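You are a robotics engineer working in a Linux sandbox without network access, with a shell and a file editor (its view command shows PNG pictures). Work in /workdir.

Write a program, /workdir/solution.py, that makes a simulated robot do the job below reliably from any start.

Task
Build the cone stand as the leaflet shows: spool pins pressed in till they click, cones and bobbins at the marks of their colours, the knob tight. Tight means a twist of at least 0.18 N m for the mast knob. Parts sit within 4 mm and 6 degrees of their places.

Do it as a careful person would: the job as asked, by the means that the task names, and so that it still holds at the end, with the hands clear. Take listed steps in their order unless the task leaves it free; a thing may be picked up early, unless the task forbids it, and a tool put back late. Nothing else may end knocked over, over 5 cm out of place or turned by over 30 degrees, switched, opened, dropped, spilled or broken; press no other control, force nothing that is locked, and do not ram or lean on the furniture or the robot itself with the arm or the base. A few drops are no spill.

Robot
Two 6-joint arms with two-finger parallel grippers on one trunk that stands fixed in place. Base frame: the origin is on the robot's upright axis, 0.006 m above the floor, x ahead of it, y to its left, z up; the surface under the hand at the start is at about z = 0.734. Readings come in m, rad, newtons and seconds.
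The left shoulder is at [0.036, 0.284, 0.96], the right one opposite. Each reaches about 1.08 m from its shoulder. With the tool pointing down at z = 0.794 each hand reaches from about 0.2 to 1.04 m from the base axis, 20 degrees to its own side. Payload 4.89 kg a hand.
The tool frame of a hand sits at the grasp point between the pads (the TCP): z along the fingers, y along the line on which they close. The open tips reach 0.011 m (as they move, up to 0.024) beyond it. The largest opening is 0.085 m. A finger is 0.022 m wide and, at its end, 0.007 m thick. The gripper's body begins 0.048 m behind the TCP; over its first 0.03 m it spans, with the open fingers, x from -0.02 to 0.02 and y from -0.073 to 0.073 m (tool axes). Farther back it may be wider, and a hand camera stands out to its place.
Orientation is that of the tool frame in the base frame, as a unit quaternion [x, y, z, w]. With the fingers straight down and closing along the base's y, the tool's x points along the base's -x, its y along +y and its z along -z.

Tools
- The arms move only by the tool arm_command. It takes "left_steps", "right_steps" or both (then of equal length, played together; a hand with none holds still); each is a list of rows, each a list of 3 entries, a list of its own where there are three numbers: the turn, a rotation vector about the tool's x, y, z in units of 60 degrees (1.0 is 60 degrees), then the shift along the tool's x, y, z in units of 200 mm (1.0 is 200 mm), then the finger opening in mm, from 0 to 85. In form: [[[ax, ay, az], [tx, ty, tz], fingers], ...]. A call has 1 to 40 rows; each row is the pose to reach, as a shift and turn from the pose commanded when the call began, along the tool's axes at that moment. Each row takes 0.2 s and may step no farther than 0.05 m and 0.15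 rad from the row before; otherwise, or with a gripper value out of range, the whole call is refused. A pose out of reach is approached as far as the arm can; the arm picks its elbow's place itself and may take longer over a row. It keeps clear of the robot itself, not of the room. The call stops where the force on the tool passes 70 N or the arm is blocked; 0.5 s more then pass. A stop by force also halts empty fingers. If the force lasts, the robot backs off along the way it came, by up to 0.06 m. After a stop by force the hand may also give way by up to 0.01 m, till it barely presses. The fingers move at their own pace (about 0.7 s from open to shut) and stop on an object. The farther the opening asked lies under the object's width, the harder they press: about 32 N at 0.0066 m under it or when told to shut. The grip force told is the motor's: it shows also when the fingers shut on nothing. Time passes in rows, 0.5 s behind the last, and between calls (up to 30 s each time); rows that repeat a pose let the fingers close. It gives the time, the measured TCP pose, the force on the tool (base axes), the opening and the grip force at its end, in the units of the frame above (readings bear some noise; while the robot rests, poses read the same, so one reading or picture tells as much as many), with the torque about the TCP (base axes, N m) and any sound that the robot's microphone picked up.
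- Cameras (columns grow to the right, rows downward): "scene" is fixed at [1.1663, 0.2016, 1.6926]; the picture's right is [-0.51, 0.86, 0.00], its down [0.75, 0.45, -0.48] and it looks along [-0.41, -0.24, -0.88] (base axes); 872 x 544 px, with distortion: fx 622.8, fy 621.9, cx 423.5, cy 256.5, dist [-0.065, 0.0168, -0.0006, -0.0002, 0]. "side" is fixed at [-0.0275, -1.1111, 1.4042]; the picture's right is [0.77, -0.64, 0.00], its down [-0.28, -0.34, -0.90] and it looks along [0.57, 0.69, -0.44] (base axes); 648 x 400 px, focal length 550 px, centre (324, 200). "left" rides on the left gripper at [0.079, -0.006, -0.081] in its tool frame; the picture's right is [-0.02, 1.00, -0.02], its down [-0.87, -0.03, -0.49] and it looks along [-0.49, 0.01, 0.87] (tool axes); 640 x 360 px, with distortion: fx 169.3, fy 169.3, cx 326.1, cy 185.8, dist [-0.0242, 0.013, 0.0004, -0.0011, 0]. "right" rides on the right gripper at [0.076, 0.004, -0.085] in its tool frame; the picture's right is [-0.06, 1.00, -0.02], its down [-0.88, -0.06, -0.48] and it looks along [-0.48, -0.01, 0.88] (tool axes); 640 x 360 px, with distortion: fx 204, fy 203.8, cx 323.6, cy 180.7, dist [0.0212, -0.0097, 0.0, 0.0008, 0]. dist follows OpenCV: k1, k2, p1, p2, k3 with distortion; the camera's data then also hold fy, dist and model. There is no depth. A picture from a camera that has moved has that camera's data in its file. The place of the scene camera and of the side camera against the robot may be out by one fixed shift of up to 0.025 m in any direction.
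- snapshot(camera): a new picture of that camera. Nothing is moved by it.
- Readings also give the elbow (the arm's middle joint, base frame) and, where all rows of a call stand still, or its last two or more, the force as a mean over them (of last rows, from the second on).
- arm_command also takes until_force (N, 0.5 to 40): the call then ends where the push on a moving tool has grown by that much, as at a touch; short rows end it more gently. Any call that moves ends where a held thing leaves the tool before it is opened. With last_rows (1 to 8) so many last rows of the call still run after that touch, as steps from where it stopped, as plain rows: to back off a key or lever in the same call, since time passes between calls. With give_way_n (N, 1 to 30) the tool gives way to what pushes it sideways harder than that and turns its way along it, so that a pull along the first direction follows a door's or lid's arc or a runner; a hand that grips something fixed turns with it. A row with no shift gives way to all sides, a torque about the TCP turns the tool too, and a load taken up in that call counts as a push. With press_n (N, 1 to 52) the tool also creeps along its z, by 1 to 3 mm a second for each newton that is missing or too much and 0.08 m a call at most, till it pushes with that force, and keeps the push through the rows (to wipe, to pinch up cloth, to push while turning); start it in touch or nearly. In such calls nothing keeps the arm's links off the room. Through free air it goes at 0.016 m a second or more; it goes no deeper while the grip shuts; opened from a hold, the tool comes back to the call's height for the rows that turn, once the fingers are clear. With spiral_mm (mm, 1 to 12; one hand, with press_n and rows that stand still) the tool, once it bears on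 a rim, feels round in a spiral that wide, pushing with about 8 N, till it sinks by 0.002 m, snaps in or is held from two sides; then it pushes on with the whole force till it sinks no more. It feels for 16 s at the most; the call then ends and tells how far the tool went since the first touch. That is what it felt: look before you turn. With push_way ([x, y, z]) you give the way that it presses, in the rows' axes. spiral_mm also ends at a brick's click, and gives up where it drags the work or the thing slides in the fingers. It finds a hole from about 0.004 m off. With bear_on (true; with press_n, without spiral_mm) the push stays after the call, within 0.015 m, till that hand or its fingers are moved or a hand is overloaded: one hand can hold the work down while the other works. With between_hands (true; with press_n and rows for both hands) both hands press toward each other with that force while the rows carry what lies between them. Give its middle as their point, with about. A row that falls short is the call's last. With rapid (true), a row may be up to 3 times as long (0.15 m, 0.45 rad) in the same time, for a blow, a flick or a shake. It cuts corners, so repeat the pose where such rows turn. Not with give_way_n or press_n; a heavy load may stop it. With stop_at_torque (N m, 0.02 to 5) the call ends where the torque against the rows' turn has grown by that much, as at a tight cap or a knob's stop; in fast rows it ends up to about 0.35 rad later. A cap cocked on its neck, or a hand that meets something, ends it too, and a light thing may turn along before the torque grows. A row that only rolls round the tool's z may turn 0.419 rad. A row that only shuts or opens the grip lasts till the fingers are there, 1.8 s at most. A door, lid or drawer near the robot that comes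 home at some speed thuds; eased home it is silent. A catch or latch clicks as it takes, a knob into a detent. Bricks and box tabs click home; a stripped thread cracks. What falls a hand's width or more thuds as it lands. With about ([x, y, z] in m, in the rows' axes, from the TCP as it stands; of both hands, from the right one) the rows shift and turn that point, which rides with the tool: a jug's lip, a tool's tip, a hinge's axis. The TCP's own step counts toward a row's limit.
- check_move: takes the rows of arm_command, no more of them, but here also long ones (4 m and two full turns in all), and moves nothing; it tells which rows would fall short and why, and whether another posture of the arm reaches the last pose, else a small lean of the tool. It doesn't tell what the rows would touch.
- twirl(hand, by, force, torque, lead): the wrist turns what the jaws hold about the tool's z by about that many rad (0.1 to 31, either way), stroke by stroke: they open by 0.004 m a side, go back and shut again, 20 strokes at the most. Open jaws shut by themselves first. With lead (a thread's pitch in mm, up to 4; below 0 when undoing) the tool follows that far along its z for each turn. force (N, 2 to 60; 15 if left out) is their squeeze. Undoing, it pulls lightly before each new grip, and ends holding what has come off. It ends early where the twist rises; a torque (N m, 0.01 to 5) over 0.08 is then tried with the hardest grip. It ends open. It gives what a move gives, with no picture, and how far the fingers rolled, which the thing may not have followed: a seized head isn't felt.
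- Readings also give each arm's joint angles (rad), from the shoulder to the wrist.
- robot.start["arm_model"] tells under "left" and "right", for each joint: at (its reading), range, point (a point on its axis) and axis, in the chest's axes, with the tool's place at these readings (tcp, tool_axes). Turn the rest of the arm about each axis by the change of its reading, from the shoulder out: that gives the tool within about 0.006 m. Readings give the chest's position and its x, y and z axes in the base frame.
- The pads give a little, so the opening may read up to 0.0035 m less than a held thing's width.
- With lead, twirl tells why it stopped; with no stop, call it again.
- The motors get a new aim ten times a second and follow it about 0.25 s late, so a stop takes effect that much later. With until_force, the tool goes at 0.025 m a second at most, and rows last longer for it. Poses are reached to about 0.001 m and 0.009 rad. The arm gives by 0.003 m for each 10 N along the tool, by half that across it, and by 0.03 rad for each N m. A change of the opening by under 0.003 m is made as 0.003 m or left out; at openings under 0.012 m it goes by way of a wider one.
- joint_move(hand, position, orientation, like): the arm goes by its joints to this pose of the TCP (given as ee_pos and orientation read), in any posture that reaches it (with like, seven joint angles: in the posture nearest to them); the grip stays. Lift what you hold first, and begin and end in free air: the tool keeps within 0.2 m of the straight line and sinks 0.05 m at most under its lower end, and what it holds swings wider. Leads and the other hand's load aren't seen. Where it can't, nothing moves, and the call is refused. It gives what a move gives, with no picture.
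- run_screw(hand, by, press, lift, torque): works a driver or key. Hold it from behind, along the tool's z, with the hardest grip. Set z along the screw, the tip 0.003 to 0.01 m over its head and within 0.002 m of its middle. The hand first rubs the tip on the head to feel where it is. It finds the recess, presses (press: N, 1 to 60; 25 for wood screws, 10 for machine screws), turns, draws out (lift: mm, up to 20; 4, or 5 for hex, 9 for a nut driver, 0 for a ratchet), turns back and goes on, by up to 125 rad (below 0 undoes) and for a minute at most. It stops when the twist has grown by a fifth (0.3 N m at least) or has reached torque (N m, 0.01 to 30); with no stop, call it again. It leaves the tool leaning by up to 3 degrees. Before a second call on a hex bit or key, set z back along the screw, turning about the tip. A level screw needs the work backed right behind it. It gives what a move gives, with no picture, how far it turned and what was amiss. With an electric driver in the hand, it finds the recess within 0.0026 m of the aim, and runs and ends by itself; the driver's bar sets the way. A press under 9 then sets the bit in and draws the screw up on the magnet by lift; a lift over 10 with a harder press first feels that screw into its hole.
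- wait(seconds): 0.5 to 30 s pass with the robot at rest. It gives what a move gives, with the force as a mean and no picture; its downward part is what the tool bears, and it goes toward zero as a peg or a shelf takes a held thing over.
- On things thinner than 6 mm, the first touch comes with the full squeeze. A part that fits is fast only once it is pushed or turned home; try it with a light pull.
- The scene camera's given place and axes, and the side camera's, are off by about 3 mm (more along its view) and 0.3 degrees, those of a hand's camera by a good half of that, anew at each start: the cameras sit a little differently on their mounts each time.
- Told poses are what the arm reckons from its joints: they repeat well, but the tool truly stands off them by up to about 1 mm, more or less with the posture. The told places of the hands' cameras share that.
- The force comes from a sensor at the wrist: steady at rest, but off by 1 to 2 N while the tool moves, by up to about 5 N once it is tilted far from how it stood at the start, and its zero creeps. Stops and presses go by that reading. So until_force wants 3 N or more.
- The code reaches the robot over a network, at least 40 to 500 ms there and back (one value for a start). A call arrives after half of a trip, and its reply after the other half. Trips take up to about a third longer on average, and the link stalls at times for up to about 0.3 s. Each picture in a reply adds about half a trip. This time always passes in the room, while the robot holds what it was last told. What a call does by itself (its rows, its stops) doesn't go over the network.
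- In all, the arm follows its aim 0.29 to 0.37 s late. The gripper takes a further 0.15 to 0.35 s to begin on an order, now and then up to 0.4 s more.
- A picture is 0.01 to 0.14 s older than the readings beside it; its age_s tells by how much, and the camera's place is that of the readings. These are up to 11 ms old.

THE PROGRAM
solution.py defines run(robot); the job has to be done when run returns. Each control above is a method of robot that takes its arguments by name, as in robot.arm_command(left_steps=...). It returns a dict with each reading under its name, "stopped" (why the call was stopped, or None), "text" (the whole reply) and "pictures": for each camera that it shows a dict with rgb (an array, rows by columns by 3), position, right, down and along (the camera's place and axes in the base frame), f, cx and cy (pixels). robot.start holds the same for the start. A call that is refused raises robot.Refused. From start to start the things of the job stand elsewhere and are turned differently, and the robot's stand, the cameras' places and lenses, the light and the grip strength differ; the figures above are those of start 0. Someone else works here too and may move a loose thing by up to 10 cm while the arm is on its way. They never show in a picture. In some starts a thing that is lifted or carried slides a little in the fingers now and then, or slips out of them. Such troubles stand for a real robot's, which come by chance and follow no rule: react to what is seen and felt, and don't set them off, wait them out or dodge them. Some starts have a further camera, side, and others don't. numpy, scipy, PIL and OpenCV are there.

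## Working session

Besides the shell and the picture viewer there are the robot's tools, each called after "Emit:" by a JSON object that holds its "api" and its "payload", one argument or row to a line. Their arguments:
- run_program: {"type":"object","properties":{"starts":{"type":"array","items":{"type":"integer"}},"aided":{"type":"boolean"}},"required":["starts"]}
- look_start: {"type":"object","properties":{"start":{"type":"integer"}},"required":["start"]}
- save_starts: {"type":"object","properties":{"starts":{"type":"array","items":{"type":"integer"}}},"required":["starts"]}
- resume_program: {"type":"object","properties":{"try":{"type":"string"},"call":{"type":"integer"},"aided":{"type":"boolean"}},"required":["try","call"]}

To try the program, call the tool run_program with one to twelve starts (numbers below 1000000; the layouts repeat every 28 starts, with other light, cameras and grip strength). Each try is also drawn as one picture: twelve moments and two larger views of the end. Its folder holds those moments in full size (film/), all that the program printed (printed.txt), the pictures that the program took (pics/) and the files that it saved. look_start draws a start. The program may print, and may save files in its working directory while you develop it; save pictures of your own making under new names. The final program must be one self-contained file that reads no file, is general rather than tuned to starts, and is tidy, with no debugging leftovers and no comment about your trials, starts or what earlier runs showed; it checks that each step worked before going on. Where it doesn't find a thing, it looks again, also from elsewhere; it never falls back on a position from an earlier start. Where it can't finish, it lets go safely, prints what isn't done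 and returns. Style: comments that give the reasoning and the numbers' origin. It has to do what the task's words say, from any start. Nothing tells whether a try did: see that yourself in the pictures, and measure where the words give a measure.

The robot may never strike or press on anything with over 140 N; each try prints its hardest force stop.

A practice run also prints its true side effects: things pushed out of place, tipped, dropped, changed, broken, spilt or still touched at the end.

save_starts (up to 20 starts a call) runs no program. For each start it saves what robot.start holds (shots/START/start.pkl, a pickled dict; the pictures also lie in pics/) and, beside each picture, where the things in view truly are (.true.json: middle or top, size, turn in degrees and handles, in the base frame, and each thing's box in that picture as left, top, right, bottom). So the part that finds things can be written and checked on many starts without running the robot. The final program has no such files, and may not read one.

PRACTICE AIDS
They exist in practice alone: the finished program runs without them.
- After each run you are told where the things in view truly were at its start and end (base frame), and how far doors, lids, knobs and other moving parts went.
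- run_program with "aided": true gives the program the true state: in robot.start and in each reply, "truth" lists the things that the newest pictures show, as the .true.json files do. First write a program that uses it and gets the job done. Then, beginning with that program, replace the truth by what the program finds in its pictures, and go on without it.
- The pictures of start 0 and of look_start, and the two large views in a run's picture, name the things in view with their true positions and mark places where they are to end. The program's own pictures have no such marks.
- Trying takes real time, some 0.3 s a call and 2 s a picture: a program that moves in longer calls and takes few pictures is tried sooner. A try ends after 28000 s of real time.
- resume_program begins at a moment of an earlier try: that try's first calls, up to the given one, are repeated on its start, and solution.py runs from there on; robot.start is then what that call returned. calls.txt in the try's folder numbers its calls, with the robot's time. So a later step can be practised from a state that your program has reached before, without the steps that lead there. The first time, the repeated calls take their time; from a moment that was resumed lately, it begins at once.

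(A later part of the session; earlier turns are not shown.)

```bash
cd /workdir && cat dev/src/g_*.py
```

```text
# ---------------------------------------------------------------- choosing what to do

Move = namedtuple("Move", "cost arm part grip pose seat")


class Planner:
    """Decides which hand takes which part, by which grip, and where to."""

    # What setting a part down on the way costs, in the units of the grips' costs.
    STOPOVER = 2

    def __init__(self, scene, arms):
        self.scene, self.arms = scene, arms
        # The ground that the kit is laid out on is surely on the table.
        places = np.array([part.middle[:2] for part in scene.loose()])
        self.ground = np.array([places.min(0), places.max(0)])

    def pickups(self, part, grips):
        relief = Relief(self.scene, [part])
        return [stations(relief, arm, part, grips, part.frame) for arm in self.arms]

    def deliveries(self, part, grips, seat):
        """As pickups, for a part that is already in its seat, so that the fingers have room to let go."""
        scene, ghost = copy.copy(self.scene), Thing(part.kind, None, part.shape)
        ghost.frame, ghost.lost = seat.frame(), False
        scene.things = [ghost if thing is part else thing for thing in scene.things]
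        relief = Relief(scene, [ghost, seat.base])
        return [stations(relief, arm, part, grips, seat.frame(), seat.depth) for arm in self.arms]

    def best_move(self, part, grips, pickups, deliveries, seat):
        moves = []
        for arm, (fetch, poses), (bring, _) in zip(self.arms, pickups, deliveries):
            costs = fetch + bring + [grip.cost for grip in grips]
            moves.append(Move(costs.min(), arm, part, grips[costs.argmin()], poses[costs.argmin()], seat))
        return min(moves, key=lambda move: move.cost)

    def gaps(self, ignored):
        """A function that tells for points how far they are from all other things, seen from above."""
        relief = Relief(self.scene, ignored)
        gaps = Relief.CELL * ndimage.distance_transform_edt(relief.maps[1] <= self.scene.table + 0.5)
        return lambda points: gaps[tuple(np.moveaxis(relief.cells(points), -1, 0))]

    def free_spots(self, part, near, standing=True, lying=False):
        """Clear places on the table for a part, turned in several ways."""
        gaps, spots = self.gaps([part]), []
        grid = np.array([(x, y, 0) for x, y in itertools.product(*map(np.arange, *self.ground, (25, 25)))])
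        ways = [((0, 0), yaw) for yaw in range(0, PERIODS.get(part.kind, 1), 30) if standing]
        ways += [(angles, yaw) for angles in FALLEN[part.kind] for yaw in range(90, 271, 45) if lying and angles[0] < 180]
        for angles, yaw in ways:
            rest = frame(turn=yaw * DEG * UP) @ resting(part.shape, self.scene.table, *angles)
            outlines = grid[:, None] + apply(rest, part.shape.surface[::5])
            room = gaps(outlines).min(1)
            # A hand that leans far over wants much more room than an upright one.
            costs = norm(grid[:, :2] - near[:2], axis=1) - 3 * np.minimum(room, 120 if lying else 60)
            costs[(room < 8) | (outlines[..., 0].min(1) < self.ground[0, 0] - 40)] = np.inf
            for _ in range(2 if angles[0] or yaw else 4):
                if costs.min() < np.inf:
                    spots.append(Seat(part.kind, None, frame(grid[costs.argmin()]) @ rest))
                    costs[norm(grid - grid[costs.argmin()], axis=1) < 90] = np.inf
        return spots

    def choose(self, seats):
        """The next move towards filling these seats.

        The seat that is hardest to get at comes first, while its neighbours are empty; but a
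        fallen part goes before all others, as it may be in their way.
        """
        parts = [part for part in self.scene.loose() if any(seat.takes(part) for seat in seats)]
        fallen = [part for part in parts if not upright(part.frame)]
        for group in filter(None, (fallen, [part for part in parts if part not in fallen])):
            grips = grips_of(seats[0].kind, self.scene.scale, group is fallen)
            pickups = {part: self.pickups(part, grips) for part in group}
            deliveries = {seat: self.deliveries(next(filter(seat.takes, group)), grips, seat)
                          for seat in seats if any(map(seat.takes, group))}
            effort = [grip.cost for grip in grips]
            for seat in sorted(deliveries, key=lambda seat: -min((costs + effort).min() for costs, _ in deliveries[seat])):
                fitting = {part: pickups[part] for part in group if seat.takes(part)}
                moves = [self.best_move(part, grips, fitting[part], deliveries[seat], seat) for part in fitting]
                if min(move.cost for move in moves) > 2 * self.STOPOVER:
                    moves += self.detours(fitting, grips, deliveries[seat], group is fallen)
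                if min(move.cost for move in moves) < BLOCKED:
                    return min(moves, key=lambda move: move.cost)
        move = self.clearing_move([part.middle for part in parts] + [seat.frame()[:3, 3] for seat in seats])
        if not move:
            # They may not be where they seem to be, so they are looked for anew.
            for part in parts:
                self.scene.miss(part, np.r_[part.middle, 0, 0])
            raise Setback(f"no hand can get at the next {seats[0].kind} or its place")
        return move

    def detours(self, pickups, grips, deliveries, lying):
        """Moves that set a part down where it can be taken anew, also by the other hand, once or twice."""
        part = next(iter(pickups))
        # Both arms reach the front of the table between them. Pins and mast would not stand safely.
        spots = self.free_spots(part, np.array([self.ground[0, 0] + 80, 0]), part.kind not in POSTS, lying)
        stops = [self.deliveries(part, grips, spot) for spot in spots]

        def leg(start, end):
            return self.best_move(part, grips, start, end, None).cost + self.STOPOVER

        direct = [leg(stop, deliveries) for stop in stops]
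        onward = [min(own, *[leg(stop, other) + rest for other, rest in zip(stops, direct)]) for stop, own in zip(stops, direct)]
        return [move._replace(cost=move.cost + rest) for spot, stop, rest in zip(spots, stops, onward)
                for move in [self.best_move(each, grips, pickups[each], stop, spot) for each in pickups]]

    def clearing_move(self, places):
        """A move that takes the loose part nearest to one of these places out of the way, or None."""
        def distance(part):
            return min(norm((part.middle - place)[:2]) or np.inf for place in places)

        for part in sorted(self.scene.loose(), key=distance):
            if distance(part) < 130 and part.kind not in POSTS:
                grips = grips_of(part.kind, self.scene.scale, not upright(part.frame))
                pickups = self.pickups(part, grips)
                moves = [self.best_move(part, grips, pickups, self.deliveries(part, grips, spot), spot)
                         for spot in self.free_spots(part, part.middle)
                         if min(norm(spot.local[:2, 3] - place[:2]) for place in places) > 130]
                if moves and min(move.cost for move in moves) < BLOCKED:
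                    return min(moves, key=lambda move: move.cost)
        return None

    def foot_move(self):
        """A move that draws the foot nearer if no hand could hold the bar's hub over the mast, else None.

        It stays inside the 50 mm and 30 degrees by which a thing may be out of place.
        """
        foot, scale = self.scene.foot, self.scene.scale
        holds = np.array([frame(turn=spin * UP) @ grip.frame
                          for grip in grips_of("bar", scale) if grip.cost < 2 for spin in (0, np.pi)])
        head = frame(scale * np.r_[SOCKET, PLATE_TOP + MAST_SHOULDER + ENTRIES["bar"][0]] + HOVER * UP)

        def spare(pose):
            return max(arm.posture(tool_pose(pose @ head @ holds))[0].max() for arm in self.arms)

        if spare(foot.frame) > 12:
            return None
        gaps = self.gaps([foot] + [seat.part for seat in self.scene.seats])
        # The foot is too heavy to be twisted by its socket. It turns as a dragged plate does: by
        # the pull's lever times the way, over the square of its 100 mm radius of gyration.
        lever = foot.frame[:3, :3] @ head[:3, 3]
        goals = [(nudged(foot.frame, (*way, np.cross(lever, way)[2] / 100 ** 2)), size)
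                 for size in (20, 30, 42) for way in circle(size, 0)]
        rated = [(min(spare(goal), 35) - size / 10, goal) for goal, size in goals
                 if gaps(apply(goal, foot.shape.surface)).min() > 0]
        if not rated:
            return None
        seat, grips = Seat("foot", None, max(rated, key=lambda entry: entry[0])[1]), grips_of("foot", scale)
        # What stands on the foot goes along with it, so at the goal only the reach is in question.
        ends = tool_pose(seat.frame(2 * HOVER) @ np.array([grip.frame for grip in grips]))
        arrivals = [(5 * ~arm.reaches(ends), ends) for arm in self.arms]
        move = self.best_move(foot, grips, self.pickups(foot, grips), arrivals, seat)
        return move if move.cost < BLOCKED else None

    def holding_pose(self, arm, seat):
        """The best pose of the hand with its part in a seat, as the part sits in the fingers now, or None."""
        grip = arm.grip._replace(frame=inv(arm.held.local))
        costs, poses = stations(Relief(self.scene, [seat.base]), arm, arm.held, [grip], seat.frame(), seat.depth - 8)
        return poses[0] if costs[0] < BLOCKED else None


# ---------------------------------------------------------------- the job

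def search_pattern(step):
    """Offsets along and across the pads that leave no gap of a step, the likeliest first.

    The pads centre a part between them, so it is more often off along them.
    """
    i, j = np.mgrid[-6:7, -4:5].reshape(2, -1)
    offsets = step * np.c_[i + j % 2 / 2, 0.87 * j]
    return offsets[np.argsort(norm(offsets * (1, 1.5), axis=1), kind="stable")[1:45]]


class Twister:
    """Screws the knob down by strokes of one hand, and feels its twist at the wrist."""

    # The thread is M5, 0.8 mm a turn.
    LEAD = 0.8 / (2 * np.pi)
    STEP = 0.04
    # The task asks for 0.18 N m, and a reading is off by up to 0.03.
    TIGHT = 0.21

    def __init__(self, arm, grip, stroke, axis):
        self.arm, self.grip, self.axis = arm, grip, axis
        self.first, self.last = stroke[[0, -1], 3]
        self.stroke = np.array([raised(pose, self.LEAD * (pose[3] - self.last)) for pose in stroke])
        self.idle, self.proofs = None, 0
        # The pads slip over the knob's lobes from about 0.3 N m on.
        self.demand = 0.28

    def at(self, yaw):
        return np.array([np.interp(-yaw, -self.stroke[:, 3], column) for column in self.stroke.T])

    def swing(self, yaw, **options):
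        self.arm.move([self.at(pose[3]) for pose in straight(self.arm.pose, self.at(yaw))] + [self.at(yaw)], **options)

    def gauge(self):
        """Reads the torque along the stroke with open fingers: where the hand leans, its zero wanders by 0.3 N m."""
        yaws, torques = np.linspace(self.first, self.last, 11), []
        for yaw in yaws:
            self.swing(yaw)
            torques.append(self.arm.torque_about(self.axis))
        self.idle = np.polynomial.Polynomial.fit(yaws, torques, 3)

    def twist(self):
        return self.arm.torque_about(self.axis) - self.idle(self.arm.pose[3])

    def turn(self):
        """One stroke; gives the twist that ended it, or None.

        It runs freely till the torque rises, and goes on from there in small steps. Slipping pads meet
        a lobe every 0.8 rad, so 22 steps without a twist show that the knob still turns.
        """
        twists, patience = [0], 22 * self.proofs
        for _ in np.arange(self.last, self.first, self.STEP):
            if self.arm.pose[3] - self.STEP < self.last:
                break
            if not patience:
                self.swing(self.last, stop_at_torque=0.12)
                self.proofs, patience = 0, 7
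                continue
            self.swing(self.arm.pose[3] - self.STEP, stop_at_torque=1)
            twists.append(self.twist())
            if min(twists[-2:]) > self.demand:
                return np.mean(twists[-2:])
            patience -= 1
            if twists[-1] > 0.12:
                # The demand eases slowly, in case the grip is too weak for it.
                patience, self.demand = 22, max(self.demand - 0.001, self.TIGHT)
        return None

    def run_down(self):
        """True once two strokes in a row have ended on a twist that was gone when the fingers opened."""
        arm, turned = self.arm, 0.0
        self.gauge()
        # The knob has some 5 mm to go; 10 mm allow for strokes that slip.
        while self.proofs < 2 and turned < 10 / self.LEAD:
            self.swing(self.first)
            arm.fingers(0)
            if abs(arm.width - self.grip.width) > 4:
                break
            twist = self.turn()
            arm.fingers(self.grip.opening)
            self.proofs += twist is not None and twist - self.twist() > self.TIGHT
            turned += max(self.first - arm.pose[3], 1)
        arm.fingers(self.grip.opening)
        return self.proofs == 2


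class Builder:
    """Carries out the leaflet's steps and checks each of them."""

    def __init__(self, robot):
        self.arms = [Arm(robot, "left"), Arm(robot, "right")]
        self.scene = Scene()
        self.planner = self.move = None
        self.marks = {}
        # Each search of the whole table looks from other angles.
        self.search_yaws = itertools.cycle((0, 1, -1))
        self.jams = self.bumps = 0
        self.foot_drawn = self.inspected = False

    # ------------------------------------------------------------ getting about and looking

    def travel(self, arm, goal):
        """Takes a hand to a goal. Only one arm is ever out over the table."""
        for mover, aim in [(other, other.rest) for other in self.arms if other is not arm] + [(arm, goal)]:
            if mover is not arm and norm(mover.pose[:3] - aim[:3]) < 20:
                continue
            if not mover.held and mover.opening == 0 and mover.width > 3:
                # A step that broke off has left the fingers shut on something that is to stay.
                mover.fingers(min(round(mover.width) + 14, 85))
            try:
                if self.scene.things:
                    mover.move(route(Relief(self.scene), mover, aim))
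                else:
                    above = raised(mover.pose, max(aim[2] - mover.pose[2], 0))
                    mover.move([*straight(mover.pose, above), *straight(above, aim), aim])
            except Bump:
                self.scene.unsafe = max(self.scene.unsafe, mover.pose[2])
                raise

    def overview(self, yaw):
        """Pictures of the whole table from 280 mm up, well above the mast."""
        views = []
< truncated lines 285-394 >
...der a held thing's width.
        if abs(arm.width - grip.width) > 4:
            width = arm.width
            self.scene.miss(part, pose)
            arm.fingers(grip.opening)
            arm.lift(rise)
            raise Setback(f"the fingers shut to {width:.0f} mm on the {part}, not to {grip.width:.0f}")
        return pose, rise

    def pick(self, move):
        arm = move.arm
        pose, rise = self.grasp(move)
        if not move.seat.holds(move.part.frame):
            # A part that was hard to see here need not be so in its next place.
            move.part.alarms = 0
        # The pads centre and square the part; along them it stays where it was.
        off = frame(apply(inv(arm.frame), pose[:3]) * (1, 0, 1), (0, arm.pose[4] - pose[4], 0))
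        move.part.attach(arm, arm.frame @ off @ inv(move.grip.frame))
        arm.held, arm.grip, self.move = move.part, move.grip, move._replace(pose=pose)
        arm.lift(rise)

    def check_grip(self, arm, view):
        """Sees whether the held part has sagged in the fingers.

        One picture can't tell a slide downward from one along the pads, so the likelier one is
        taken. Only the bar is long enough to show a swing. A bright pin shows too little; see sound_pin.
        """
        part = arm.held
        pivot = view.tool @ frame(pad_middle(arm.width))

        def sagged(values, _=None):
            return frame(-values[0] * UP) @ pivot @ frame((0, values[1], 0), (0, values[2], 0)) @ inv(pivot) @ part.frame

        still, loose = (fit(part.shape, sagged, spread, [view], self.scene.blockers(part), play=0.05)
                        for spread in ((0.3, 0.3, 1e-4), (5, 0.3, 0.08 if part.kind == "bar" else 1e-4)))
        if part.kind != "pin" and loose.score > max(still.score + 0.15, GONE) and loose.values[0] > -2:
            part.frame = sagged(loose.values)

    def place(self, arm, seat):
        part, scene = arm.held, self.scene
        holding = self.planner.holding_pose(arm, seat)
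        if holding is None:
            raise Jam(f"the {part} cannot be brought to its place as it is held")
        turned = inv(seat.frame()) @ tool_frame(holding) @ part.local
        turn = min(symmetries(part.shape, part.kind), key=lambda each: norm((each - turned)[:3, :3]))
        entry = apply(inv(turn), (0, 0, 0))
        shift = np.zeros(3)

        def aim(rise):
            goal = seat.frame(rise) @ turn @ inv(part.local)
            return shifted(arm.unwound(tool_pose(goal, apply(part.local, entry))), shift)

        self.travel(arm, aim(seat.depth + HOVER))
        view = self.glance(arm)
        self.check_grip(arm, view)
        self.insist_on_known()
        # The arm stands up to 1 mm off its told pose; a good view of the foot from here shows by how much.
        seen = scene.sight(scene.foot, [view], 0.4)
        if seat.base and seen.merit > FOUND and seen.share > 0.4:
            shift = (seen.frame @ inv(scene.foot.frame) @ seat.frame() - seat.frame())[:3, 3]
        pinning = seat.base and part.kind == "pin"
        if pinning:
            self.sound_pin(arm, aim(seat.depth))
        arm.clicked = False
        self.thread_in(arm, seat, aim)
        # From here on the seat keeps the part, even if the pads lose it.
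        arm.held = None
        if pinning and not arm.clicked:
            # Harder than this, a pin only slides through the pads.
            arm.press(aim(0)[2], 24)
        seat.fill(part)
        if pinning and arm.clicked:
            seat.clinch()
        arm.fingers(arm.grip.opening)
        arm.lift(headroom(part.shape, part.frame, arm.pose, arm.grip))
        if seat.base:
            self.confirm(seat, self.glance(arm))

    @staticmethod
    def sound_pin(arm, rim):
        """Feels how far a pin has slid in the fingers, by setting it on the boss's top 10 mm beside the hole.

        Its catch is only 11 mm under the rim, so a pin that has sagged would be taken to have missed the hole.
        """
        beside = shifted(rim, 10 * unit((arm.shoulder - rim[:3]) * (1, 1, 0)))
        if not arm.feel([raised(beside, HOVER - 6)], raised(beside, -14), 5, 1.5):
            arm.lift(14 + HOVER)
            raise Jam("the pin does not meet its boss")
        arm.held.frame = frame((rim[2] - arm.pose[2]) * UP) @ arm.held.frame
        arm.lift(6)

    @staticmethod
    def thread_in(arm, seat, aim):
        """Lowers the held part into its seat by feel; where it stops short, it hops a little aside and tries again."""
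        part, home = arm.held, aim(0)
        # Short rows keep a touch light, as the arm runs on for 0.3 s after it.
        pace = max((seat.depth + 16) / 28, 1.2)
        ahead, across = circle(1, 0, count=4)[:2] @ frame(turn=home[3] * UP)[:3, :3].T
        level, centre, dodge, pattern = np.inf, np.zeros(3), np.zeros(3), []
        stops = [aim(seat.depth + 6)]
        while arm.feel(stops, shifted(aim(-10), dodge), 5, pace):
            gap = arm.pose[2] - home[2]
            if gap < seat.threaded:
                return
            if gap < level - 4:
                # The first rim, or a lower one, as the bar meets first the mast's stud and then its tenon.
                level, centre, pattern = gap, dodge, list(search_pattern(ENTRIES[part.kind][2]))
            if not (pattern and seat.base):
                break
            stops = [shifted(aim(level + 3), dodge)]
            dodge = centre + pattern.pop(0) @ (ahead, across)
            stops.append(shifted(aim(level + 3), dodge))
        gap = arm.pose[2] - home[2]
        arm.lift(seat.depth + HOVER - gap)
        raise Jam(f"the {part} does not get home; it ends {gap:.0f} mm above its seat")

    def press_pin(self, seat):
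        """Presses a pin that rests on its catch from above, with the tips of the shut fingers."""
        top = apply(seat.frame(), seat.part.shape.height * UP)
        arm, home = thumb_pose(Relief(self.scene, [seat.part]), self.arms, top)
        self.travel(arm, raised(home, seat.proud + HOVER))
        arm.fingers(0)
        arm.clicked = False
        if arm.feel([], raised(home, -2), 5, 1.5):
            arm.press(home[2], 40)
        arm.lift(home[2] + seat.proud + HOVER - arm.pose[2])
        if not arm.clicked:
            raise seat.lose("does not click")
        seat.clinch()

    def confirm(self, seat, view):
        """Checks in a picture that a part is in its seat, and gives its height above home.

        The bright pins and mast show too little from above; the click and the feel tell for them.
        """
        seen = self.scene.sight(seat.part, [view], (0.4, 0.4, 3, 0.01, 0.005, 0.005))
        if seat.kind not in POSTS and not (seen.merit > GONE and seat.holds(seen.frame)):
            raise seat.lose("is not to be seen in its seat")
        return (seen.frame - seat.frame())[2, 3]

    def set_down(self, arm):
        """Stands the held part on a free spot of the table, or else puts it back."""
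        spots = self.planner.free_spots(arm.held, arm.pose, arm.held.kind not in POSTS)
        for spot in [spot for spot in spots if self.planner.holding_pose(arm, spot) is not None][:1]:
            with contextlib.suppress(Jam):
                self.place(arm, spot)
        if arm.held:
            self.put_back(arm)

    def put_back(self, arm):
        """Lowers the held part where it was taken, till it bears on something, and lets go."""
        part, pose = arm.held, self.move.pose
        self.travel(arm, raised(pose, 2 * HOVER))
        arm.feel([], raised(pose, -10), 5, 2)
        arm.held, part.lost = None, True
        part.attach(None, part.frame)
        self.scene.miss(part, pose)
        arm.fingers(arm.grip.opening)
        arm.lift(headroom(part.shape, part.frame, arm.pose, arm.grip))

    # ------------------------------------------------------------ the leaflet's steps

    def seats_for(self, kind):
        scene = self.scene

        def seat(base, offset, colour=None):
            return Seat(kind, base, frame(scene.scale * np.array(offset)), scene.scale, colour)

        pins, masts = ([each.part for each in scene.seats if each.kind == post] for post in POSTS)
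        if kind == "bobbin":
            return [seat(scene.foot, (*at, PLATE_TOP), colour) for at, colour in zip(PEGS, self.marks[kind])]
        if kind == "pin":
            return [seat(scene.foot, (*at, PLATE_TOP)) for at in BOSSES]
        if kind == "holder":
            return [seat(pin, (0, 0, BOSS_TOP - PLATE_TOP)) for pin in pins]
        if kind == "cone":
            return [seat(pin, (0, 0, BOSS_TOP + 4 - PLATE_TOP), colour) for pin, colour in zip(pins, self.marks[kind])]
        if kind == "mast":
            return [seat(scene.foot, (*SOCKET, PLATE_TOP))]
        return [seat(masts[0], (0, 0, MAST_SHOULDER + 12 * (kind == "knob")))]

    def advance(self):
        """Brings one part to its seat, or nearer to it. True once no seat is empty."""
        self.find_lost()
        for seat, part in itertools.product(self.scene.seats, self.scene.loose()):
            # What has fallen into its seat stays there. Only the fingers can tell for the faint pins and
            # mast, and for a bobbin, whose empty mark looks much like it; these are put in anew.
            if not seat.part and seat.takes(part) and seat.holds(part.frame) and part.kind not in ("bobbin", *POSTS):
                seat.fill(part)
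        for seat in self.scene.seats:
            if seat.kind == "pin" and seat.part and seat.proud:
                self.press_pin(seat)
        if self.scene.suspect:
            for arm in self.arms:
                if arm.held:
                    self.set_down(arm)
            self.inspect()
        empty = [seat for seat in self.scene.seats if not seat.part]
        if not empty:
            return True
        if not any(arm.held for arm in self.arms):
            self.jams = 0
            # What has left its seat is put back before the leaflet's later steps go on.
            self.pick(self.planner.choose([seat for seat in empty if seat.kind == empty[0].kind]))
        try:
            self.place(self.move.arm, self.move.seat)
        except Jam:
            # After a second jam the part is taken anew, as it or its seat may be otherwise than is believed.
            self.jams += 1
            self.scene.suspect |= self.jams > 1
            raise
        return False

    def draw_foot_near(self):
        """Slides the foot by its socket where the mast would otherwise stand out of reach."""
        self.find_lost()
        move = None if self.foot_drawn else self.planner.foot_move()
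        if move:
            arm, foot = move.arm, move.part
            pose, rise = self.grasp(move)
            goal = tool_pose(move.seat.frame() @ inv(foot.frame) @ tool_frame(pose))
            goal[3] = pose[3] + wrap(goal[3] - pose[3])
            foot.frame, foot.lost, self.foot_drawn = move.seat.frame(), True, True
            arm.move(np.linspace(pose, goal, 20))
            arm.fingers(move.grip.opening)
            arm.lift(rise)
        return True

    def tighten(self):
        """Screws the knob down; True if it is felt to be tight and seen to be down on the bar."""
        scene, seat = self.scene, self.scene.seats[-1]
        relief = Relief(scene, [each.part for each in scene.seats[-3:]])
        # The pads stay 2.5 mm higher than on the table, so that they never rub on the bar.
        arm, grip, stroke = knob_stroke(relief, self.arms, grips_of("knob", scene.scale), seat.frame(2.5))
        middle = stroke[len(stroke) // 2]
        self.travel(arm, raised(middle, 20 + HOVER))
        arm.fingers(grip.opening)
        self.confirm(seat, self.glance(arm))
        self.insist_on_known()
        blocked = arm.feel([raised(middle, 25)], middle, 7, 5)
        tight = not blocked and Twister(arm, grip, stroke, seat.frame()[:3, 3]).run_down()
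        arm.lift(20 + HOVER)
        seat.part.frame = seat.frame(0 if tight else seat.proud / 2)
        if self.confirm(seat, self.glance(arm)) > 3 or not tight:
            raise Setback("the knob does not get tight")
        seat.clinch()
        return True

    def keep_at(self, step, tries):
        """Repeats a step till it is done; after a setback the next try begins with a new look."""
        reason = "the step does not come to an end"
        for _ in range(tries):
            try:
                if step():
                    return
            except Setback as setback:
                reason = str(setback)
                print("Setback:", reason)
                if isinstance(setback, Bump):
                    # All things are checked before the next try. What two such checks miss is not pushed against again.
                    self.scene.suspect, self.bumps = True, self.bumps + 1
                    if self.bumps > 2:
                        break
        raise Setback(reason)

    def build(self):
        self.keep_at(self.survey, 3)
        for kind in ENTRIES:
            # The foot is drawn near while it is light, and once the holders are out of its way.
            if kind == "cone":
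                self.keep_at(self.draw_foot_near, 3)
            # The cones are checked while no bar is over them; the new pictures also show up a mast or bar that falls.
            if kind == "mast":
                self.keep_at(lambda: self.advance() and self.inspect(), 10)
            seats = self.seats_for(kind)
            self.scene.seats += seats
            self.keep_at(self.advance, 8 + 3 * len(seats))
        self.keep_at(lambda: self.advance() and self.tighten(), 8)
        self.keep_at(lambda: self.advance() and self.inspect(), 10)
        self.inspected = True

    def withdraw(self):
        """Puts back whatever is still held and takes both hands away from the table."""
        for arm in self.arms:
            if arm.held:
                self.put_back(arm)
        self.travel(self.arms[0], self.arms[0].rest)
        return True

    def undone(self):
        if not self.planner:
            return ["no part placed"]
        seats, faults = {seat.part: seat for seat in self.scene.seats}, []
        for part in [thing for thing in self.scene.things if thing.kind in ENTRIES]:
            if part not in seats:
                faults.append(f"{part} not placed")
            elif seats[part].proud:
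                faults.append(f"{part} not driven home")
            elif part in self.scene.unconfirmed:
                faults.append(f"{part} not seen in its seat")
        return faults + ["no last check"] * (not self.inspected)


def run(robot):
    builder = Builder(robot)
    for stage in (builder.build, lambda: builder.keep_at(builder.withdraw, 3)):
        try:
            stage()
        except Exception as trouble:
            # Whatever has ended the work, the hands still have to let go and get clear.
            print("Stopped:", repr(trouble))
    print("Not done: " + ", ".join(builder.undone()) if builder.undone() else "The cone stand is built.")
```

```bash
cd /workdir && md5sum solution.py && sed -n 280,398p dev/src/g_job.py
```

```text
dcb7bd66b41b03019846f0dc7fd1a41d  solution.py
                raise

    def overview(self, yaw):
        """Pictures of the whole table from 280 mm up, well above the mast."""
        views = []
        for arm, tracks in zip(self.arms, ((400, 110), (-540, -200))):
            for y, row in zip(tracks, ((570, 720, 860), (860, 720, 570))):
                for x in row:
                    views.append(self.look_from(arm, arm.drawn_in(np.array([[x + 60 * abs(yaw), y, 1020.0, yaw, 0]]))[0]))
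        return views

    def look_from(self, arm, pose):
        self.travel(arm, clear_above(Relief(self.scene), arm, pose) if arm.held else arm.unwound(pose))
        return arm.look(wide=True)

    def look_round(self, arm, target, angles, distance):
        """Pictures of a place from several (yaw, lean) in degrees, reckoned from the arm's own direction."""
        relief, bearing = Relief(self.scene), np.arctan2(*(target - arm.shoulder)[1::-1])
        return [self.look_from(arm, vantage(relief, arm, target, bearing + yaw * DEG, lean * DEG, distance))
                for yaw, lean in angles]

    def survey(self):
        """Finds what is tall, so that the hands can get close to the foot, and then the rest."""
        scene, wide = self.scene, self.overview(next(self.search_yaws))
        scene.find_foot(wide)
        scene.take_stock(TALL_THINGS, wide)
        self.find_lost()
        self.study_foot(wide)
        scene.take_stock(LOW_THINGS, wide)
        self.find_lost()
        scene.widen()
        scene.remember(wide)
        self.planner = Planner(scene, self.arms)
        return True

    def study_foot(self, wide):
        """Calibrates the cameras on close pictures of the foot from all sides, and reads the colours of its marks."""
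        scene = self.scene
        angles = (130, -25), (70, 0), (0, 15), (-70, -20), (-130, 0)
        views = wide + [view for arm in self.arms for view in self.look_round(arm, scene.foot.middle, angles, 230)]
        scene.calibrate(self.arms, views)
        self.marks = {"bobbin": scene.colours_of_marks(views, PEGS, 12.4, ("pink", "purple")),
                      "cone": scene.colours_of_marks(views, DOTS, 3, ("red", "yellow", "green", "blue"))}

    def inspect(self):
        """Checks the work so far in a new overview, and keeps it for later searches."""
        views = self.overview(0)
        self.scene.audit(views)
        self.scene.remember(views)
        return True

    def find_lost(self):
        """Looks for lost things round their last places, then all over the table."""
        scene = self.scene

        def missing():
            return [thing for thing in scene.things if thing.lost and thing.kind in (*ENTRIES, "foot")]

        for thing in scene.things:
            if thing.lost and thing.local is not None:
                place = np.r_[thing.middle[:2], scene.table] if thing.airborne else thing.middle
                arm = min(self.arms, key=lambda arm: norm(place - arm.shoulder) + norm(place - arm.pose[:3]))
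                views = self.look_round(arm, place, ((0, -16), (70, 8), (-70, 8)), 290)
                # The nearest of the earlier pictures are taken again, so that what has changed stands out.
                nearest = sorted(scene.earlier_views, key=lambda view: norm(view.eye - place) + 1000 * ~view.sees(place[None])[0])
                earlier = [view for view in scene.earlier_views if view in nearest[:7] and thing.kind in ENTRIES]
                views += [self.look_from(self.arms[view.side == "right"], tool_pose(view.tool)) for view in earlier]
                scene.find_lost(views, earlier, everywhere=False)
        if missing():
            scene.find_lost(self.overview(next(self.search_yaws)), scene.earlier_views, everywhere=True)
        if missing():
            raise Setback(f"the {missing()[0]} is not to be seen")
        # What is only in the way goes on being avoided where it was last seen.
        for thing in scene.things:
            if thing.lost and thing.local is not None:
                thing.lost, thing.alarms = False, thing.alarms + 1

    def glance(self, arm):
        view = arm.look()
        self.scene.refresh(view)
        return view

    def insist_on_known(self):
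        for thing in self.scene.things:
            if thing.lost and thing.local is not None:
                raise Setback(f"the {thing} is not where it was")

    # ------------------------------------------------------------ picking and placing

    def grasp(self, move):
        """Looks at the part from just above it, lowers the fingers round it by feel and shuts them."""
        arm, part, grip, planned = move.arm, move.part, move.grip, move.part.frame
        rise = headroom(part.shape, planned, move.pose, grip)
        arm.opening = min(arm.opening, grip.opening)
        self.travel(arm, raised(move.pose, rise))
        arm.fingers(grip.opening)
        view = self.glance(arm)
        # A pin is best placed by its rack.
        anchor = part.parent or part
        seen = self.scene.sight(anchor, [view], 1.2)
        anchor.lost |= seen.merit < GONE and seen.share > 0.3 and anchor.alarms < 2
        self.insist_on_known()
        if seen.merit > FOUND and seen.share > 0.3:
            anchor.frame = seen.frame
        pose = arm.unwound(tool_pose(part.frame @ inv(planned) @ tool_frame(move.pose)))
        if arm.feel([raised(pose, rise - HOVER + 8)], pose, 7, 6):
            short = arm.pose[2] - pose[2]
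            if short > 2.5:
                self.scene.miss(part, pose)
                arm.lift(rise - short)
                raise Setback(f"the fingers met something {short:.0f} mm short of the {part}")
            # A touch of the tips on the table in the last bit is no harm; they are eased off it.
            arm.feel([], raised(arm.pose, 0.8), 7, 1)
        arm.fingers(0)
        # The pads give, so the opening reads up to 3.5 mm under a held thing's width.
        if abs(arm.width - grip.width) > 4:
            width = arm.width
            self.scene.miss(part, pose)
            arm.fingers(grip.opening)
```

```bash
cd /workdir && cat dev/src/e_scene.py
```

```text
# ---------------------------------------------------------------- what is where

# What there is to find besides the foot; large and plain things first, as they hide and resemble the small ones.
TALL_THINGS = [("leaflet", None), ("rack", "wood"), ("mast", None), *[("pin", None)] * 4,
               *[("cone", colour) for colour in ("red", "yellow", "green", "blue")], ("carton", "teal")]
LOW_THINGS = [("bar", None), ("cradle", "wood"), *[("holder", None)] * 4, ("knob", "orange"),
              ("bobbin", "purple"), ("bobbin", "pink")]
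# The parts in the leaflet's order. For each: how far above home it first meets what it goes onto or into; how
# near it has to get to count as threaded in; and how far aside it may be and still slip in, by play and chamfers.
ENTRIES = {"bobbin": (21, 11, 1.0), "pin": (16, 13, 2.0), "holder": (59, 25, 2.0), "cone": (55, 12, 3.0),
           "mast": (30, 14, 1.0), "bar": (25, 5, 0.9), "knob": (13, 9.5, 1.0)}
# How far short of home a pin rests on its catch and the knob on the start of its thread.
PROUD = {"pin": 5, "knob": 6}
POSTS, WHEELS = ("pin", "mast"), ("bobbin", "knob")
# The turn after which a thing looks the same again; things not listed are round.
PERIODS = {"foot": 360, "rack": 360, "leaflet": 360, "bar": 180, "cradle": 180, "mast": 180}
# How things may stand, as (lift in mm, pitch and spin in degrees): the bar on its cradle, the mast on the rack's plate.
STANDING = {"bar": [(0, 0, 0), (0, 3, 0), (14, 0, 0), (0, 6, 0)], "mast": [(4, 0, spin) for spin in range(0, 180, 30)]}
# The other ways in which parts rest, as (pitch, spin, yaw): cone and holder lie on their two widest rims.
# They also serve for setting a part down between two grips; an upturned bar is turned over by way of its end.
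FALLEN = {"bobbin": [(90, 0)], "knob": [(90, 0)], "pin": [(90, 0)], "mast": [(90, 90), (90, 0)],
          "holder": [(112, 0), (180, 0)], "cone": [(95.5, 0), (180, 0)], "bar": [(90, 0), (90, 90, 90), (180, 0)]}
# All of the table that the arms can get at, and a strip behind it for what they might bump into.
WORK_AREA = np.array([(450.0, -800.0), (1200.0, 760.0)])
BACKDROP = np.array([(0.0, 0.0), (180.0, 0.0)])
# A sighting's merit is mostly over 0.55 where a thing truly is. A search through clutter gets up to
# about 0.35, and a look at the place that a thing has left stays under 0.2.
FOUND, GONE = 0.46, 0.28
# How far a part that hangs cocked on a pin may be from the nearest of the poses that are tried; see freedom.
COCKED = (4, 4, 8, 1e-4, 0.1, 0.1)

Sighting = namedtuple("Sighting", "merit share frame shape parent", defaults=[None])


class Thing:
    """A thing and where it is believed to be: on the table, or relative to a parent thing or arm."""

    def __init__(self, kind, colour, shape):
        self.kind, self.colour, self.shape = kind, colour, shape
        self.parent = self.local = None
        # Its frame in the scene's earlier views.
        self.former = None
        self.lost, self.alarms = True, 0
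        # Held or just dropped: its frame then marks no obstacle.
        self.airborne = False

    def __str__(self):
        return f"{self.colour} {self.kind}" if self.kind in ("cone", "bobbin") else self.kind

    @property
    def frame(self):
        return self.parent.frame @ self.local if self.parent else self.local

    @frame.setter
    def frame(self, pose):
        self.local = inv(self.parent.frame) @ pose if self.parent else pose

    def attach(self, parent, pose=None):
        """Puts the thing at a pose; without one it is let go where it is, and falls."""
        self.airborne = pose is None or isinstance(parent, Arm)
        pose = self.frame if pose is None else pose
        self.parent = parent
        self.frame = pose

    @property
    def middle(self):
        return apply(self.frame, self.shape.height / 2 * UP)

    @property
    def solids(self):
        return [solid.moved(self.frame) for solid in self.shape.solids]

    def room(self, table):
        """The solids to keep clear of. A lost part may stand anywhere near its last place, even on a boss."""
        solids = [] if self.airborne else self.solids
        if self.kind in ENTRIES and (self.lost or isinstance(self.parent, Thing) and self.parent.lost):
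            levels = table, table + BOSS_TOP + self.shape.height
            solids.append(Solid(np.vstack([circle(110, z, self.middle[:2]) for z in levels])))
        return solids


def upright(pose):
    return tilt(pose) < 30 * DEG


def resting(shape, z, pitch, spin, yaw=0, slope=0.0):
    """The frame of a shape that rests at a height with its middle over the origin."""
    pose = frame(turn=(0, slope, 0)) @ frame(turn=yaw * DEG * UP) @ frame(turn=(0, pitch * DEG, 0))
    pose = pose @ frame(-shape.height / 2 * UP, spin * DEG * UP)
    return frame((z - apply(pose, shape.corners)[:, 2].min()) * UP) @ pose


def extent(shape, pose):
    """How far a shape reaches out from its middle, seen from above."""
    return norm((apply(pose, shape.corners) - apply(pose, shape.height / 2 * UP))[:, :2], axis=1).max()


def freedom(thing, pose, span, propped=False):
    """How far a thing that is believed to be within span mm may be off in x, y, z, yaw, roll and pitch."""
    turn = span / max(extent(thing.shape, pose), 20)
    # The bar may lie on its cradle with one end or both, and a fallen part on anything.
    lift, slope = (span, turn) if propped or thing.kind == "bar" else (0.1, 1e-4)
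    if thing.kind == "bar" and thing.parent:
        # The play of the mast's socket and of its tenon lets the bar turn by up to 4.5 degrees.
        turn = 2.5 * DEG
    return span, span, lift, turn if thing.kind in PERIODS or not upright(pose) else 1e-4, slope, slope


def convincing(sightings, share=1.0, merit=FOUND):
    """The sightings that pass these marks, with a little more merit the more views show them."""
    return [seen._replace(merit=seen.merit + 0.03 * min(seen.share, 4)) for seen in sightings
            if seen.merit > merit and seen.share > share]


class Seat:
    """Where a part belongs: a frame on a base thing, or without a base a spot on the table."""

    def __init__(self, kind, base, local, scale=1.0, colour=None):
        self.kind, self.colour, self.base, self.local = kind, colour, base, local
        self.depth, self.threaded = scale * np.array(ENTRIES[kind][:2]) if base else (0, 12)
        self.proud = PROUD.get(kind, 0) if base else 0
        self.part = None

    def frame(self, rise=0.0):
        """The part's frame when it is that far short of home."""
        return frame(rise * UP) @ (self.base.frame @ self.local if self.base else self.local)

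    def fill(self, part):
        part.attach(self.base, self.frame(self.proud))
        self.part = part

    def clinch(self):
        """Notes that the part has been driven all the way home."""
        self.proud = 0
        self.fill(self.part)

    def lose(self, reason):
        """Notes that the part is not in the seat after all, and gives the setback to raise."""
        part, self.part = self.part, None
        part.attach(None, part.frame)
        part.lost = True
        return Setback(f"the {part} {reason}")

    def takes(self, thing):
        return thing.kind == self.kind and self.colour in (None, thing.colour)

    def holds(self, pose):
        """Whether a part at this frame is in the seat, inside the task's 4 mm and 6 degrees."""
        off = inv(self.frame()) @ pose
        askew = abs(wrap(heading(off), np.pi)) if self.kind in PERIODS else 0
        return norm(off[:2, 3]) < 3 and -3 < off[2, 3] < 3 + self.proud and max(tilt(off), askew) < 5.7 * DEG


class Scene:
    """The things on the table, kept up to date from the pictures."""

    def __init__(self):
        self.table = self.scale = self.foot = None
        self.things, self.seats, self.earlier_views = [], [], []
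        # For each failed grasp the hand's pose and the part's supposed tilt, so that the next try differs.
        self.failures = np.zeros((0, 6))
        # The height up to which a hand has met something unseen on its way.
        self.unsafe = 0.0
        # How far to the left the arms may go: at first as far as the overview needs; see widen.
        self.fence = 640.0
        # Whether something suggests that a part has left its seat, and what the last audit did not see in place.
        self.suspect, self.unconfirmed = False, []
        # How many mm the views may disagree by, until the cameras are calibrated.
        self.play = 1.5

    def all(self, kind):
        return [thing for thing in self.things if thing.kind == kind]

    def known(self, but=()):
        return [thing for thing in self.things if not thing.lost and thing not in but]

    def loose(self):
        return [thing for thing in self.known([seat.part for seat in self.seats]) if thing.kind in ENTRIES]

    def blockers(self, thing):
        return [solid for other in self.known([thing]) if other.kind != "carton" for solid in other.solids]

    def miss(self, part, pose):
        """Notes that a hand could not take a part at a pose. For one in the rack, first the rack is looked for."""
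        part.lost = self.doubt(part.shape, part.frame) > 0
        (part.parent or part).lost = True
        self.failures = np.vstack([self.failures, (*pose, tilt(part.frame))])

    def doubt(self, shape, pose):
        """What a sighting loses in merit for the grasps that have failed on its like."""
        gaps = norm(self.failures[:, None, :2] - apply(pose, shape.surface)[:, :2], axis=2).min(1)
        return 0.1 * ((gaps < 8) & (abs(self.failures[:, 5] - tilt(pose)) < 0.5)).sum()

    def sight(self, thing, views, span, pose=None, shape=None):
        """Fits a thing to the views within span (mm, or all six freedoms) of a pose, by default its own."""
        pose, shape = thing.frame if pose is None else pose, shape or thing.shape
        blockers = self.blockers(thing)
        if not len(shape.lines):
            return Sighting(likeness(shape, pose, thing.colour, views, blockers), len(views), pose, shape)
        spread = freedom(thing, pose, span) if np.isscalar(span) else span
        match = fit(shape, lambda values, _: nudged(pose, values), spread, views, blockers,
                    play=self.play if len(views) > 1 else 0.05)
        refined = nudged(pose, match.values)
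        alike = likeness(shape, refined, thing.colour, views, blockers)
        # The spots add a little to the edges' score. Without any likeness, as under a glare,
        # clear edges keep a thing from being missed, but are never enough to find it.
        merit = (match.score + 0.4 * min(alike, 0.5)) * np.clip(alike / 0.12, 0, 1)
        return Sighting(max(merit, min(match.score - 0.2, FOUND)), match.share, refined, shape)

    def find_foot(self, views):
        """Finds the foot, and from it the table's height and the kit's scale."""
        sweep, nominal, found = Sweep(views), foot_shape(1), []
        # The task gives the table at 734 mm, give or take 10, and sizes that differ by some percent.
        for scale, z in itertools.product((0.96, 1.04), (732, 744)):
            for pose in sweep.candidates(WORK_AREA, foot_shape(scale), None, frame(z * UP), np.arange(90) * 4 * DEG, 3):
                match = fit(nominal, lambda values, _: nudged(pose, values[:4]) @ zoom(scale + values[4]),
                            (3, 3, 5, 0.03, 0.025), views, play=self.play)
                found.append((match.score * min(match.share / 2, 1), nudged(pose, match.values[:4]), scale + match.values[4]))
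        score, pose, self.scale = max(found, key=lambda entry: entry[0])
        if score < GONE:
            raise Setback("the foot is not to be seen")
        self.table = pose[2, 3]
        self.foot = Thing("foot", None, shapes_of("foot", self.scale)[0])
        self.foot.frame, self.foot.lost = pose, False
        self.things = [self.foot]

    def take_stock(self, inventory, views):
        self.things += [Thing(kind, colour, shapes_of(kind, self.scale)[0]) for kind, colour in inventory]
        self.find_lost(views, [], everywhere=True)

    def widen(self):
        """A wall stands some 190 mm beyond the table's left end, and so at least that far beyond what is on it."""
        corners = np.vstack([apply(thing.frame, thing.shape.corners) for thing in self.known(self.all("carton"))])
        self.fence = max(self.fence, corners[:, 1].max() + 170)

    def remember(self, views):
        """Keeps views of the whole table, against which a fallen part stands out later."""
        self.earlier_views = views
        for thing in self.things:
            thing.former = thing.frame

    def find_lost(self, views, earlier, everywhere):
        """Gives each lost thing the best place in these views that no known thing takes up."""
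        sweep = Sweep(views)
        for thing in self.things:
            if not thing.lost:
                continue
            area = self.area_for(thing, everywhere)
            # A place that another thing has taken is hidden by it.
            guesses = [seen for seen in self.standing_guesses(thing, views, sweep, area) if seen.share > 0.6]
            # At first sight a part is looked for on another face only if no upright one is left.
            if thing.kind in ENTRIES and (thing.local is not None or not guesses):
                guesses += self.fallen_guesses(thing, views, sweep.since(earlier), area)
            guesses = [seen for seen in guesses if not self.counted(thing.kind, seen)]
            merits = [seen.merit - self.doubt(seen.shape, seen.frame) - self.staleness(thing, seen, earlier) for seen in guesses]
            # A doubtful place will do in the last resort.
            if max(merits, default=0) > (GONE if everywhere else FOUND):
                seen = guesses[np.argmax(merits)]
                unmoved = thing.local is not None and norm((seen.frame - thing.frame)[:3, 3]) < 3
                thing.shape, thing.lost, thing.alarms = seen.shape, False, (thing.alarms + 1) * unmoved
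                thing.attach(seen.parent, seen.frame)

    def counted(self, kind, seen):
        """Whether a sighting is of a part that is known already, such as a pin that stands a little askew."""
        middle = apply(seen.frame, seen.shape.height / 2 * UP)
        return any(other.kind == kind and norm((other.middle - middle)[:2]) < 8 for other in self.known())

    def staleness(self, thing, seen, earlier):
        """What a part's sighting loses in merit because its edges were there before it, on something else."""
        if not earlier or thing.kind not in ENTRIES or norm((seen.frame - thing.former)[:2, 3]) < 8:
            return 0
        here, there = (self.sight(thing, earlier, 0.5, pose).merit for pose in (seen.frame, thing.former))
        # If it stood out here more than at its supposed place, it has been here all along.
        overlooked = upright(seen.frame) and thing.kind not in POSTS and there < FOUND + 0.05 < here
        return 0 if overlooked else max(here - 0.15, 0)

    def area_for(self, thing, everywhere):
        rack, = self.all("rack")
        if thing.local is None and thing.kind == "mast" and not rack.lost:
            return apply(rack.frame, self.scale * np.array(RACK_MAST))[:2] + np.array([[-70.0], [70.0]])
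        if thing.local is None or everywhere:
            return WORK_AREA + BACKDROP * (thing.kind in ("leaflet", "carton"))
        # A co-worker moves things by up to 100 mm.
        return thing.middle[:2] + (130 + max(thing.shape.radius, thing.shape.height)) * np.array([[-1], [1]])

    def candidates(self, thing, views, sweep, area, shape, rest, period, count=12):
        """Rough frames at which a shape may rest in a given way. A step of yaw moves its far end by 7 mm."""
        yaws = np.arange(-period / 2 * DEG, period / 2 * DEG, min(7 / extent(shape, rest), 0.3))
        blockers = self.blockers(thing)
        for pose in sweep.candidates(area, shape, thing.colour, rest, yaws, count):
            overlap = buried(apply(pose, shape.surface[::3]), blockers, 3).mean()
            if (overlap < 0.1 or thing.kind == "carton") and likeness(shape, pose, thing.colour, views, blockers) > 0.06:
                yield pose

    def standing_guesses(self, thing, views, sweep, area):
        """The sightings of a thing in the rack, at its last place, or as it may stand at the start."""
        rack, = self.all("rack")
        for slot in {"pin": RACK_PINS, "mast": [RACK_MAST]}.get(thing.kind, []) if not rack.lost else []:
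            pose = rack.frame @ frame(self.scale * np.array(slot))
            if thing.local is None or norm((pose - thing.frame)[:2, 3]) < 8:
                # Bright metal hardly shows against the rack. A pin is taken to be in its hole till the
                # fingers miss it; the mast, which may also stand beside its socket, has to show faintly.
                seen = self.sight(thing, views, 0.7, pose)
                if thing.kind == "pin" or seen.merit > GONE:
                    yield seen._replace(merit=max(seen.merit + 0.2, FOUND + 0.05), parent=rack)
        if thing.local is not None and not thing.airborne:
            yield from convincing([self.sight(thing, views, 3)], 0.6)
        # A lone pin is too like the pegs and corners about it; it is only found by what has changed.
        for shape in shapes_of(thing.kind, self.scale) if thing.kind != "pin" else []:
            for lift, pitch, spin in STANDING.get(thing.kind, [(0, 0, 0)]):
                # The leaflet faces the robot.
                period = 360 if pitch else {**PERIODS, "leaflet": 90, "mast": 1}.get(thing.kind, 1)
                rest = resting(shape, self.table + lift, pitch, spin)
                # A white holder in the shade is hardly lighter than the table, and may rank far down in the sweep.
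                poses = self.candidates(thing, views, sweep, area, shape, rest, period, 80 if thing.kind == "holder" else 12)
                yield from convincing(self.sight(thing, views, 3, pose, shape) for pose in poses)

    def fallen_guesses(self, thing, views, sweep, area):
        """The sightings of a part that has fallen into or onto a seat, or lies in any way on the table or on other things."""
        shape, blockers = thing.shape, self.blockers(thing)
        poses = [seat.frame(seat.proud) for seat in self.seats if seat.kind == thing.kind and not seat.part]
        poses = [pose for pose in poses if norm(pose[:2, 3] - thing.middle[:2]) < 15]
        if thing.kind in ("holder", "cone"):
            # These may also hang cocked part way up a pin.
            perches = [nudged(pose, (0, 0, rise, 0, *lean[:2])) for pose in poses
                       for rise in (20, 45) for lean in circle(15 * DEG, 0, count=8)]
            poses += [self.sight(thing, views, COCKED, perch).frame for perch in perches]
        # The steps in the scene are the foot's plate, 14 mm high, and the bosses and the rack, 13 mm more.
        for angles, (lift, rise) in itertools.product([(0, 0), *FALLEN[thing.kind]],
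                                                      [*itertools.product((0, PLATE_TOP), (0, 15, -15)), (27, 0)]):
            length = np.ptp(apply(resting(shape, 0, *angles), shape.corners)[:, 0])
            if length > 40 or not rise:
                rest = resting(shape, self.table + lift * self.scale, *angles, slope=rise / (0.75 * length))
                period = 360 if angles[0] % 180 or rise else PERIODS.get(thing.kind, 1)
                poses += [pose for pose in self.candidates(thing, views, sweep, area, shape, rest, period)
                          if not lift or buried(apply(pose, shape.surface) - 5 * UP, blockers, -3).any()]
        for pose in poses:
            level = propped = self.sight(thing, views, 3, pose)
            for _ in range(2):
                if propped.merit > 0.2:
                    propped = self.sight(thing, views, freedom(thing, pose, 3, propped=True), propped.frame)
            # A fit that is free to tilt gains up to 0.08 from that freedom alone.
            yield from convincing([level, propped._replace(merit=propped.merit - 0.08)], 1, FOUND - 0.12)

    def calibrate(self, arms, views):
        """Finds how each camera truly sits, from the foot seen all round and from the pads in the pictures.

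        The told places are off by some 2 mm, more than the fits of the kit allow.
        """
        def place(values, view):
            own = values[5:].reshape(2, 9)[[arm.side for arm in arms].index(view.side)]
            error = view.camera @ inv(frame(own[:3], own[3:6])) @ inv(view.camera)
            return error @ frame(own[6:]) @ nudged(self.foot.frame, values[:4]) @ zoom(self.scale + values[4])

        # The foot's pose and scale; then for each arm the camera's shift and turn and the arm's own error.
        spread = (3, 3, 3, 0.01, 0.01) + (1.7, 1.7, 2.2, 0.003, 0.003, 0.003, 0.4, 0.4, 0.4) * 2
        nominal, blockers = foot_shape(1), self.blockers(self.foot)
        values = fit(nominal, place, spread, views, blockers, roam=0.4, rounds=4).values
        traces = [Trace(nominal, place, values, view, blockers) for view in views]
        if any(trace.share > 0.5 and trace.agreement().mean() < 0.2 for trace in traces):
            raise Setback("the pictures disagree about the foot's place")
        self.foot.frame = nudged(self.foot.frame, values[:4])
        for arm, own in zip(arms, values[5:].reshape(2, 9)):
            arm.camera_error = arm.camera_error @ frame(own[:3], own[3:6])
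            its_views = [view for view in views if view.side == arm.side]
            for view in its_views:
                view.camera = view.camera @ frame(own[:3], own[3:6])
            pads = fit(pad_edges(arm.width), lambda shift, view: view.tool @ frame(shift), (1.5, 1.5, 1.5),
                       [view.without_hand() for view in its_views], play=0.1)
            arm.pad_error = arm.pad_error @ frame(pads.values)
        scale, self.scale, self.table, self.play = self.scale, self.scale + values[4], self.table + values[2], 0.4
        for thing in self.things:
            thing.shape = shapes_of(thing.kind, self.scale)[shapes_of(thing.kind, scale).index(thing.shape)]
        for thing in self.known([self.foot]):
            if thing.parent:
                thing.local[:3, 3] *= self.scale / scale
            else:
                thing.frame = self.sight(thing, views, 2, frame(values[2] * UP) @ thing.frame).frame

    def refresh(self, view):
        """Marks as lost what should be in plain view in a picture and isn't, or fits far better a little aside.

        After two false alarms a thing is taken to be merely hard to see. On a part in its seat one picture only casts doubt.
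        """
        for thing in self.known():
            if thing.kind == "carton" or thing.airborne or thing.alarms >= 2 or norm(thing.middle - view.eye) > 420:
                continue
            seen = self.sight(thing, [view], 0.7)
            if seen.share < (0.25 if thing is self.foot else 0.6) or seen.merit > FOUND + 0.1:
                continue
            if thing.parent:
                self.suspect |= seen.merit < GONE and thing.kind not in POSTS
            else:
                thing.lost = seen.merit < GONE or self.sight(thing, [view], 4).merit > seen.merit + 0.2

    def misplaced(self, thing, seat, views):
        """Whether an overview shows that a thing is not where it is believed to be.

        There a part's merit is over 0.45, and that of an empty place under 0.25. A holder under its cone shows
        too little to be judged. A cone a little way up its pin keeps most of its merit, so it is also fitted freely.
        """
        seen = self.sight(thing, views, 0.7)
        if seen.share < 2.5:
            return False
        if seat and thing.kind == "cone":
            free = self.sight(thing, views, COCKED)
            if free.merit > seen.merit + 0.05 and not seat.holds(free.frame):
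                return True
        return seen.merit < 0.35

    def audit(self, views):
        """Raises a setback for the foot or a part that is out of place. A pin is either fast or still to be felt for.

        What two searches have found nowhere else is left alone, but is named in the closing report.
        """
        seats = {seat.part: seat for seat in self.seats}
        self.unconfirmed = [thing for thing in self.known(self.all("pin"))
                            if thing.kind in ("foot", *ENTRIES) and self.misplaced(thing, seats.get(thing), views)]
        for thing in self.unconfirmed:
            if thing.alarms < 2:
                thing.lost = self.suspect = True
                raise seats[thing].lose("has left its seat") if thing in seats else Setback(f"the {thing} has moved")
        self.suspect = False

    def colours_of_marks(self, views, places, radius, colours):
        """Which of the colours each of the foot's marks bears."""
        shapes = [Shape(self.scale).mark(circle(radius, PLATE_TOP, at), paint=1) for at in places]
        table = [[likeness(shape, self.foot.frame, colour, views, self.blockers(self.foot)) for colour in colours]
                 for shape in shapes]
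        return [colours[index] for index in linear_sum_assignment(np.array(table), maximize=True)[1]]
```

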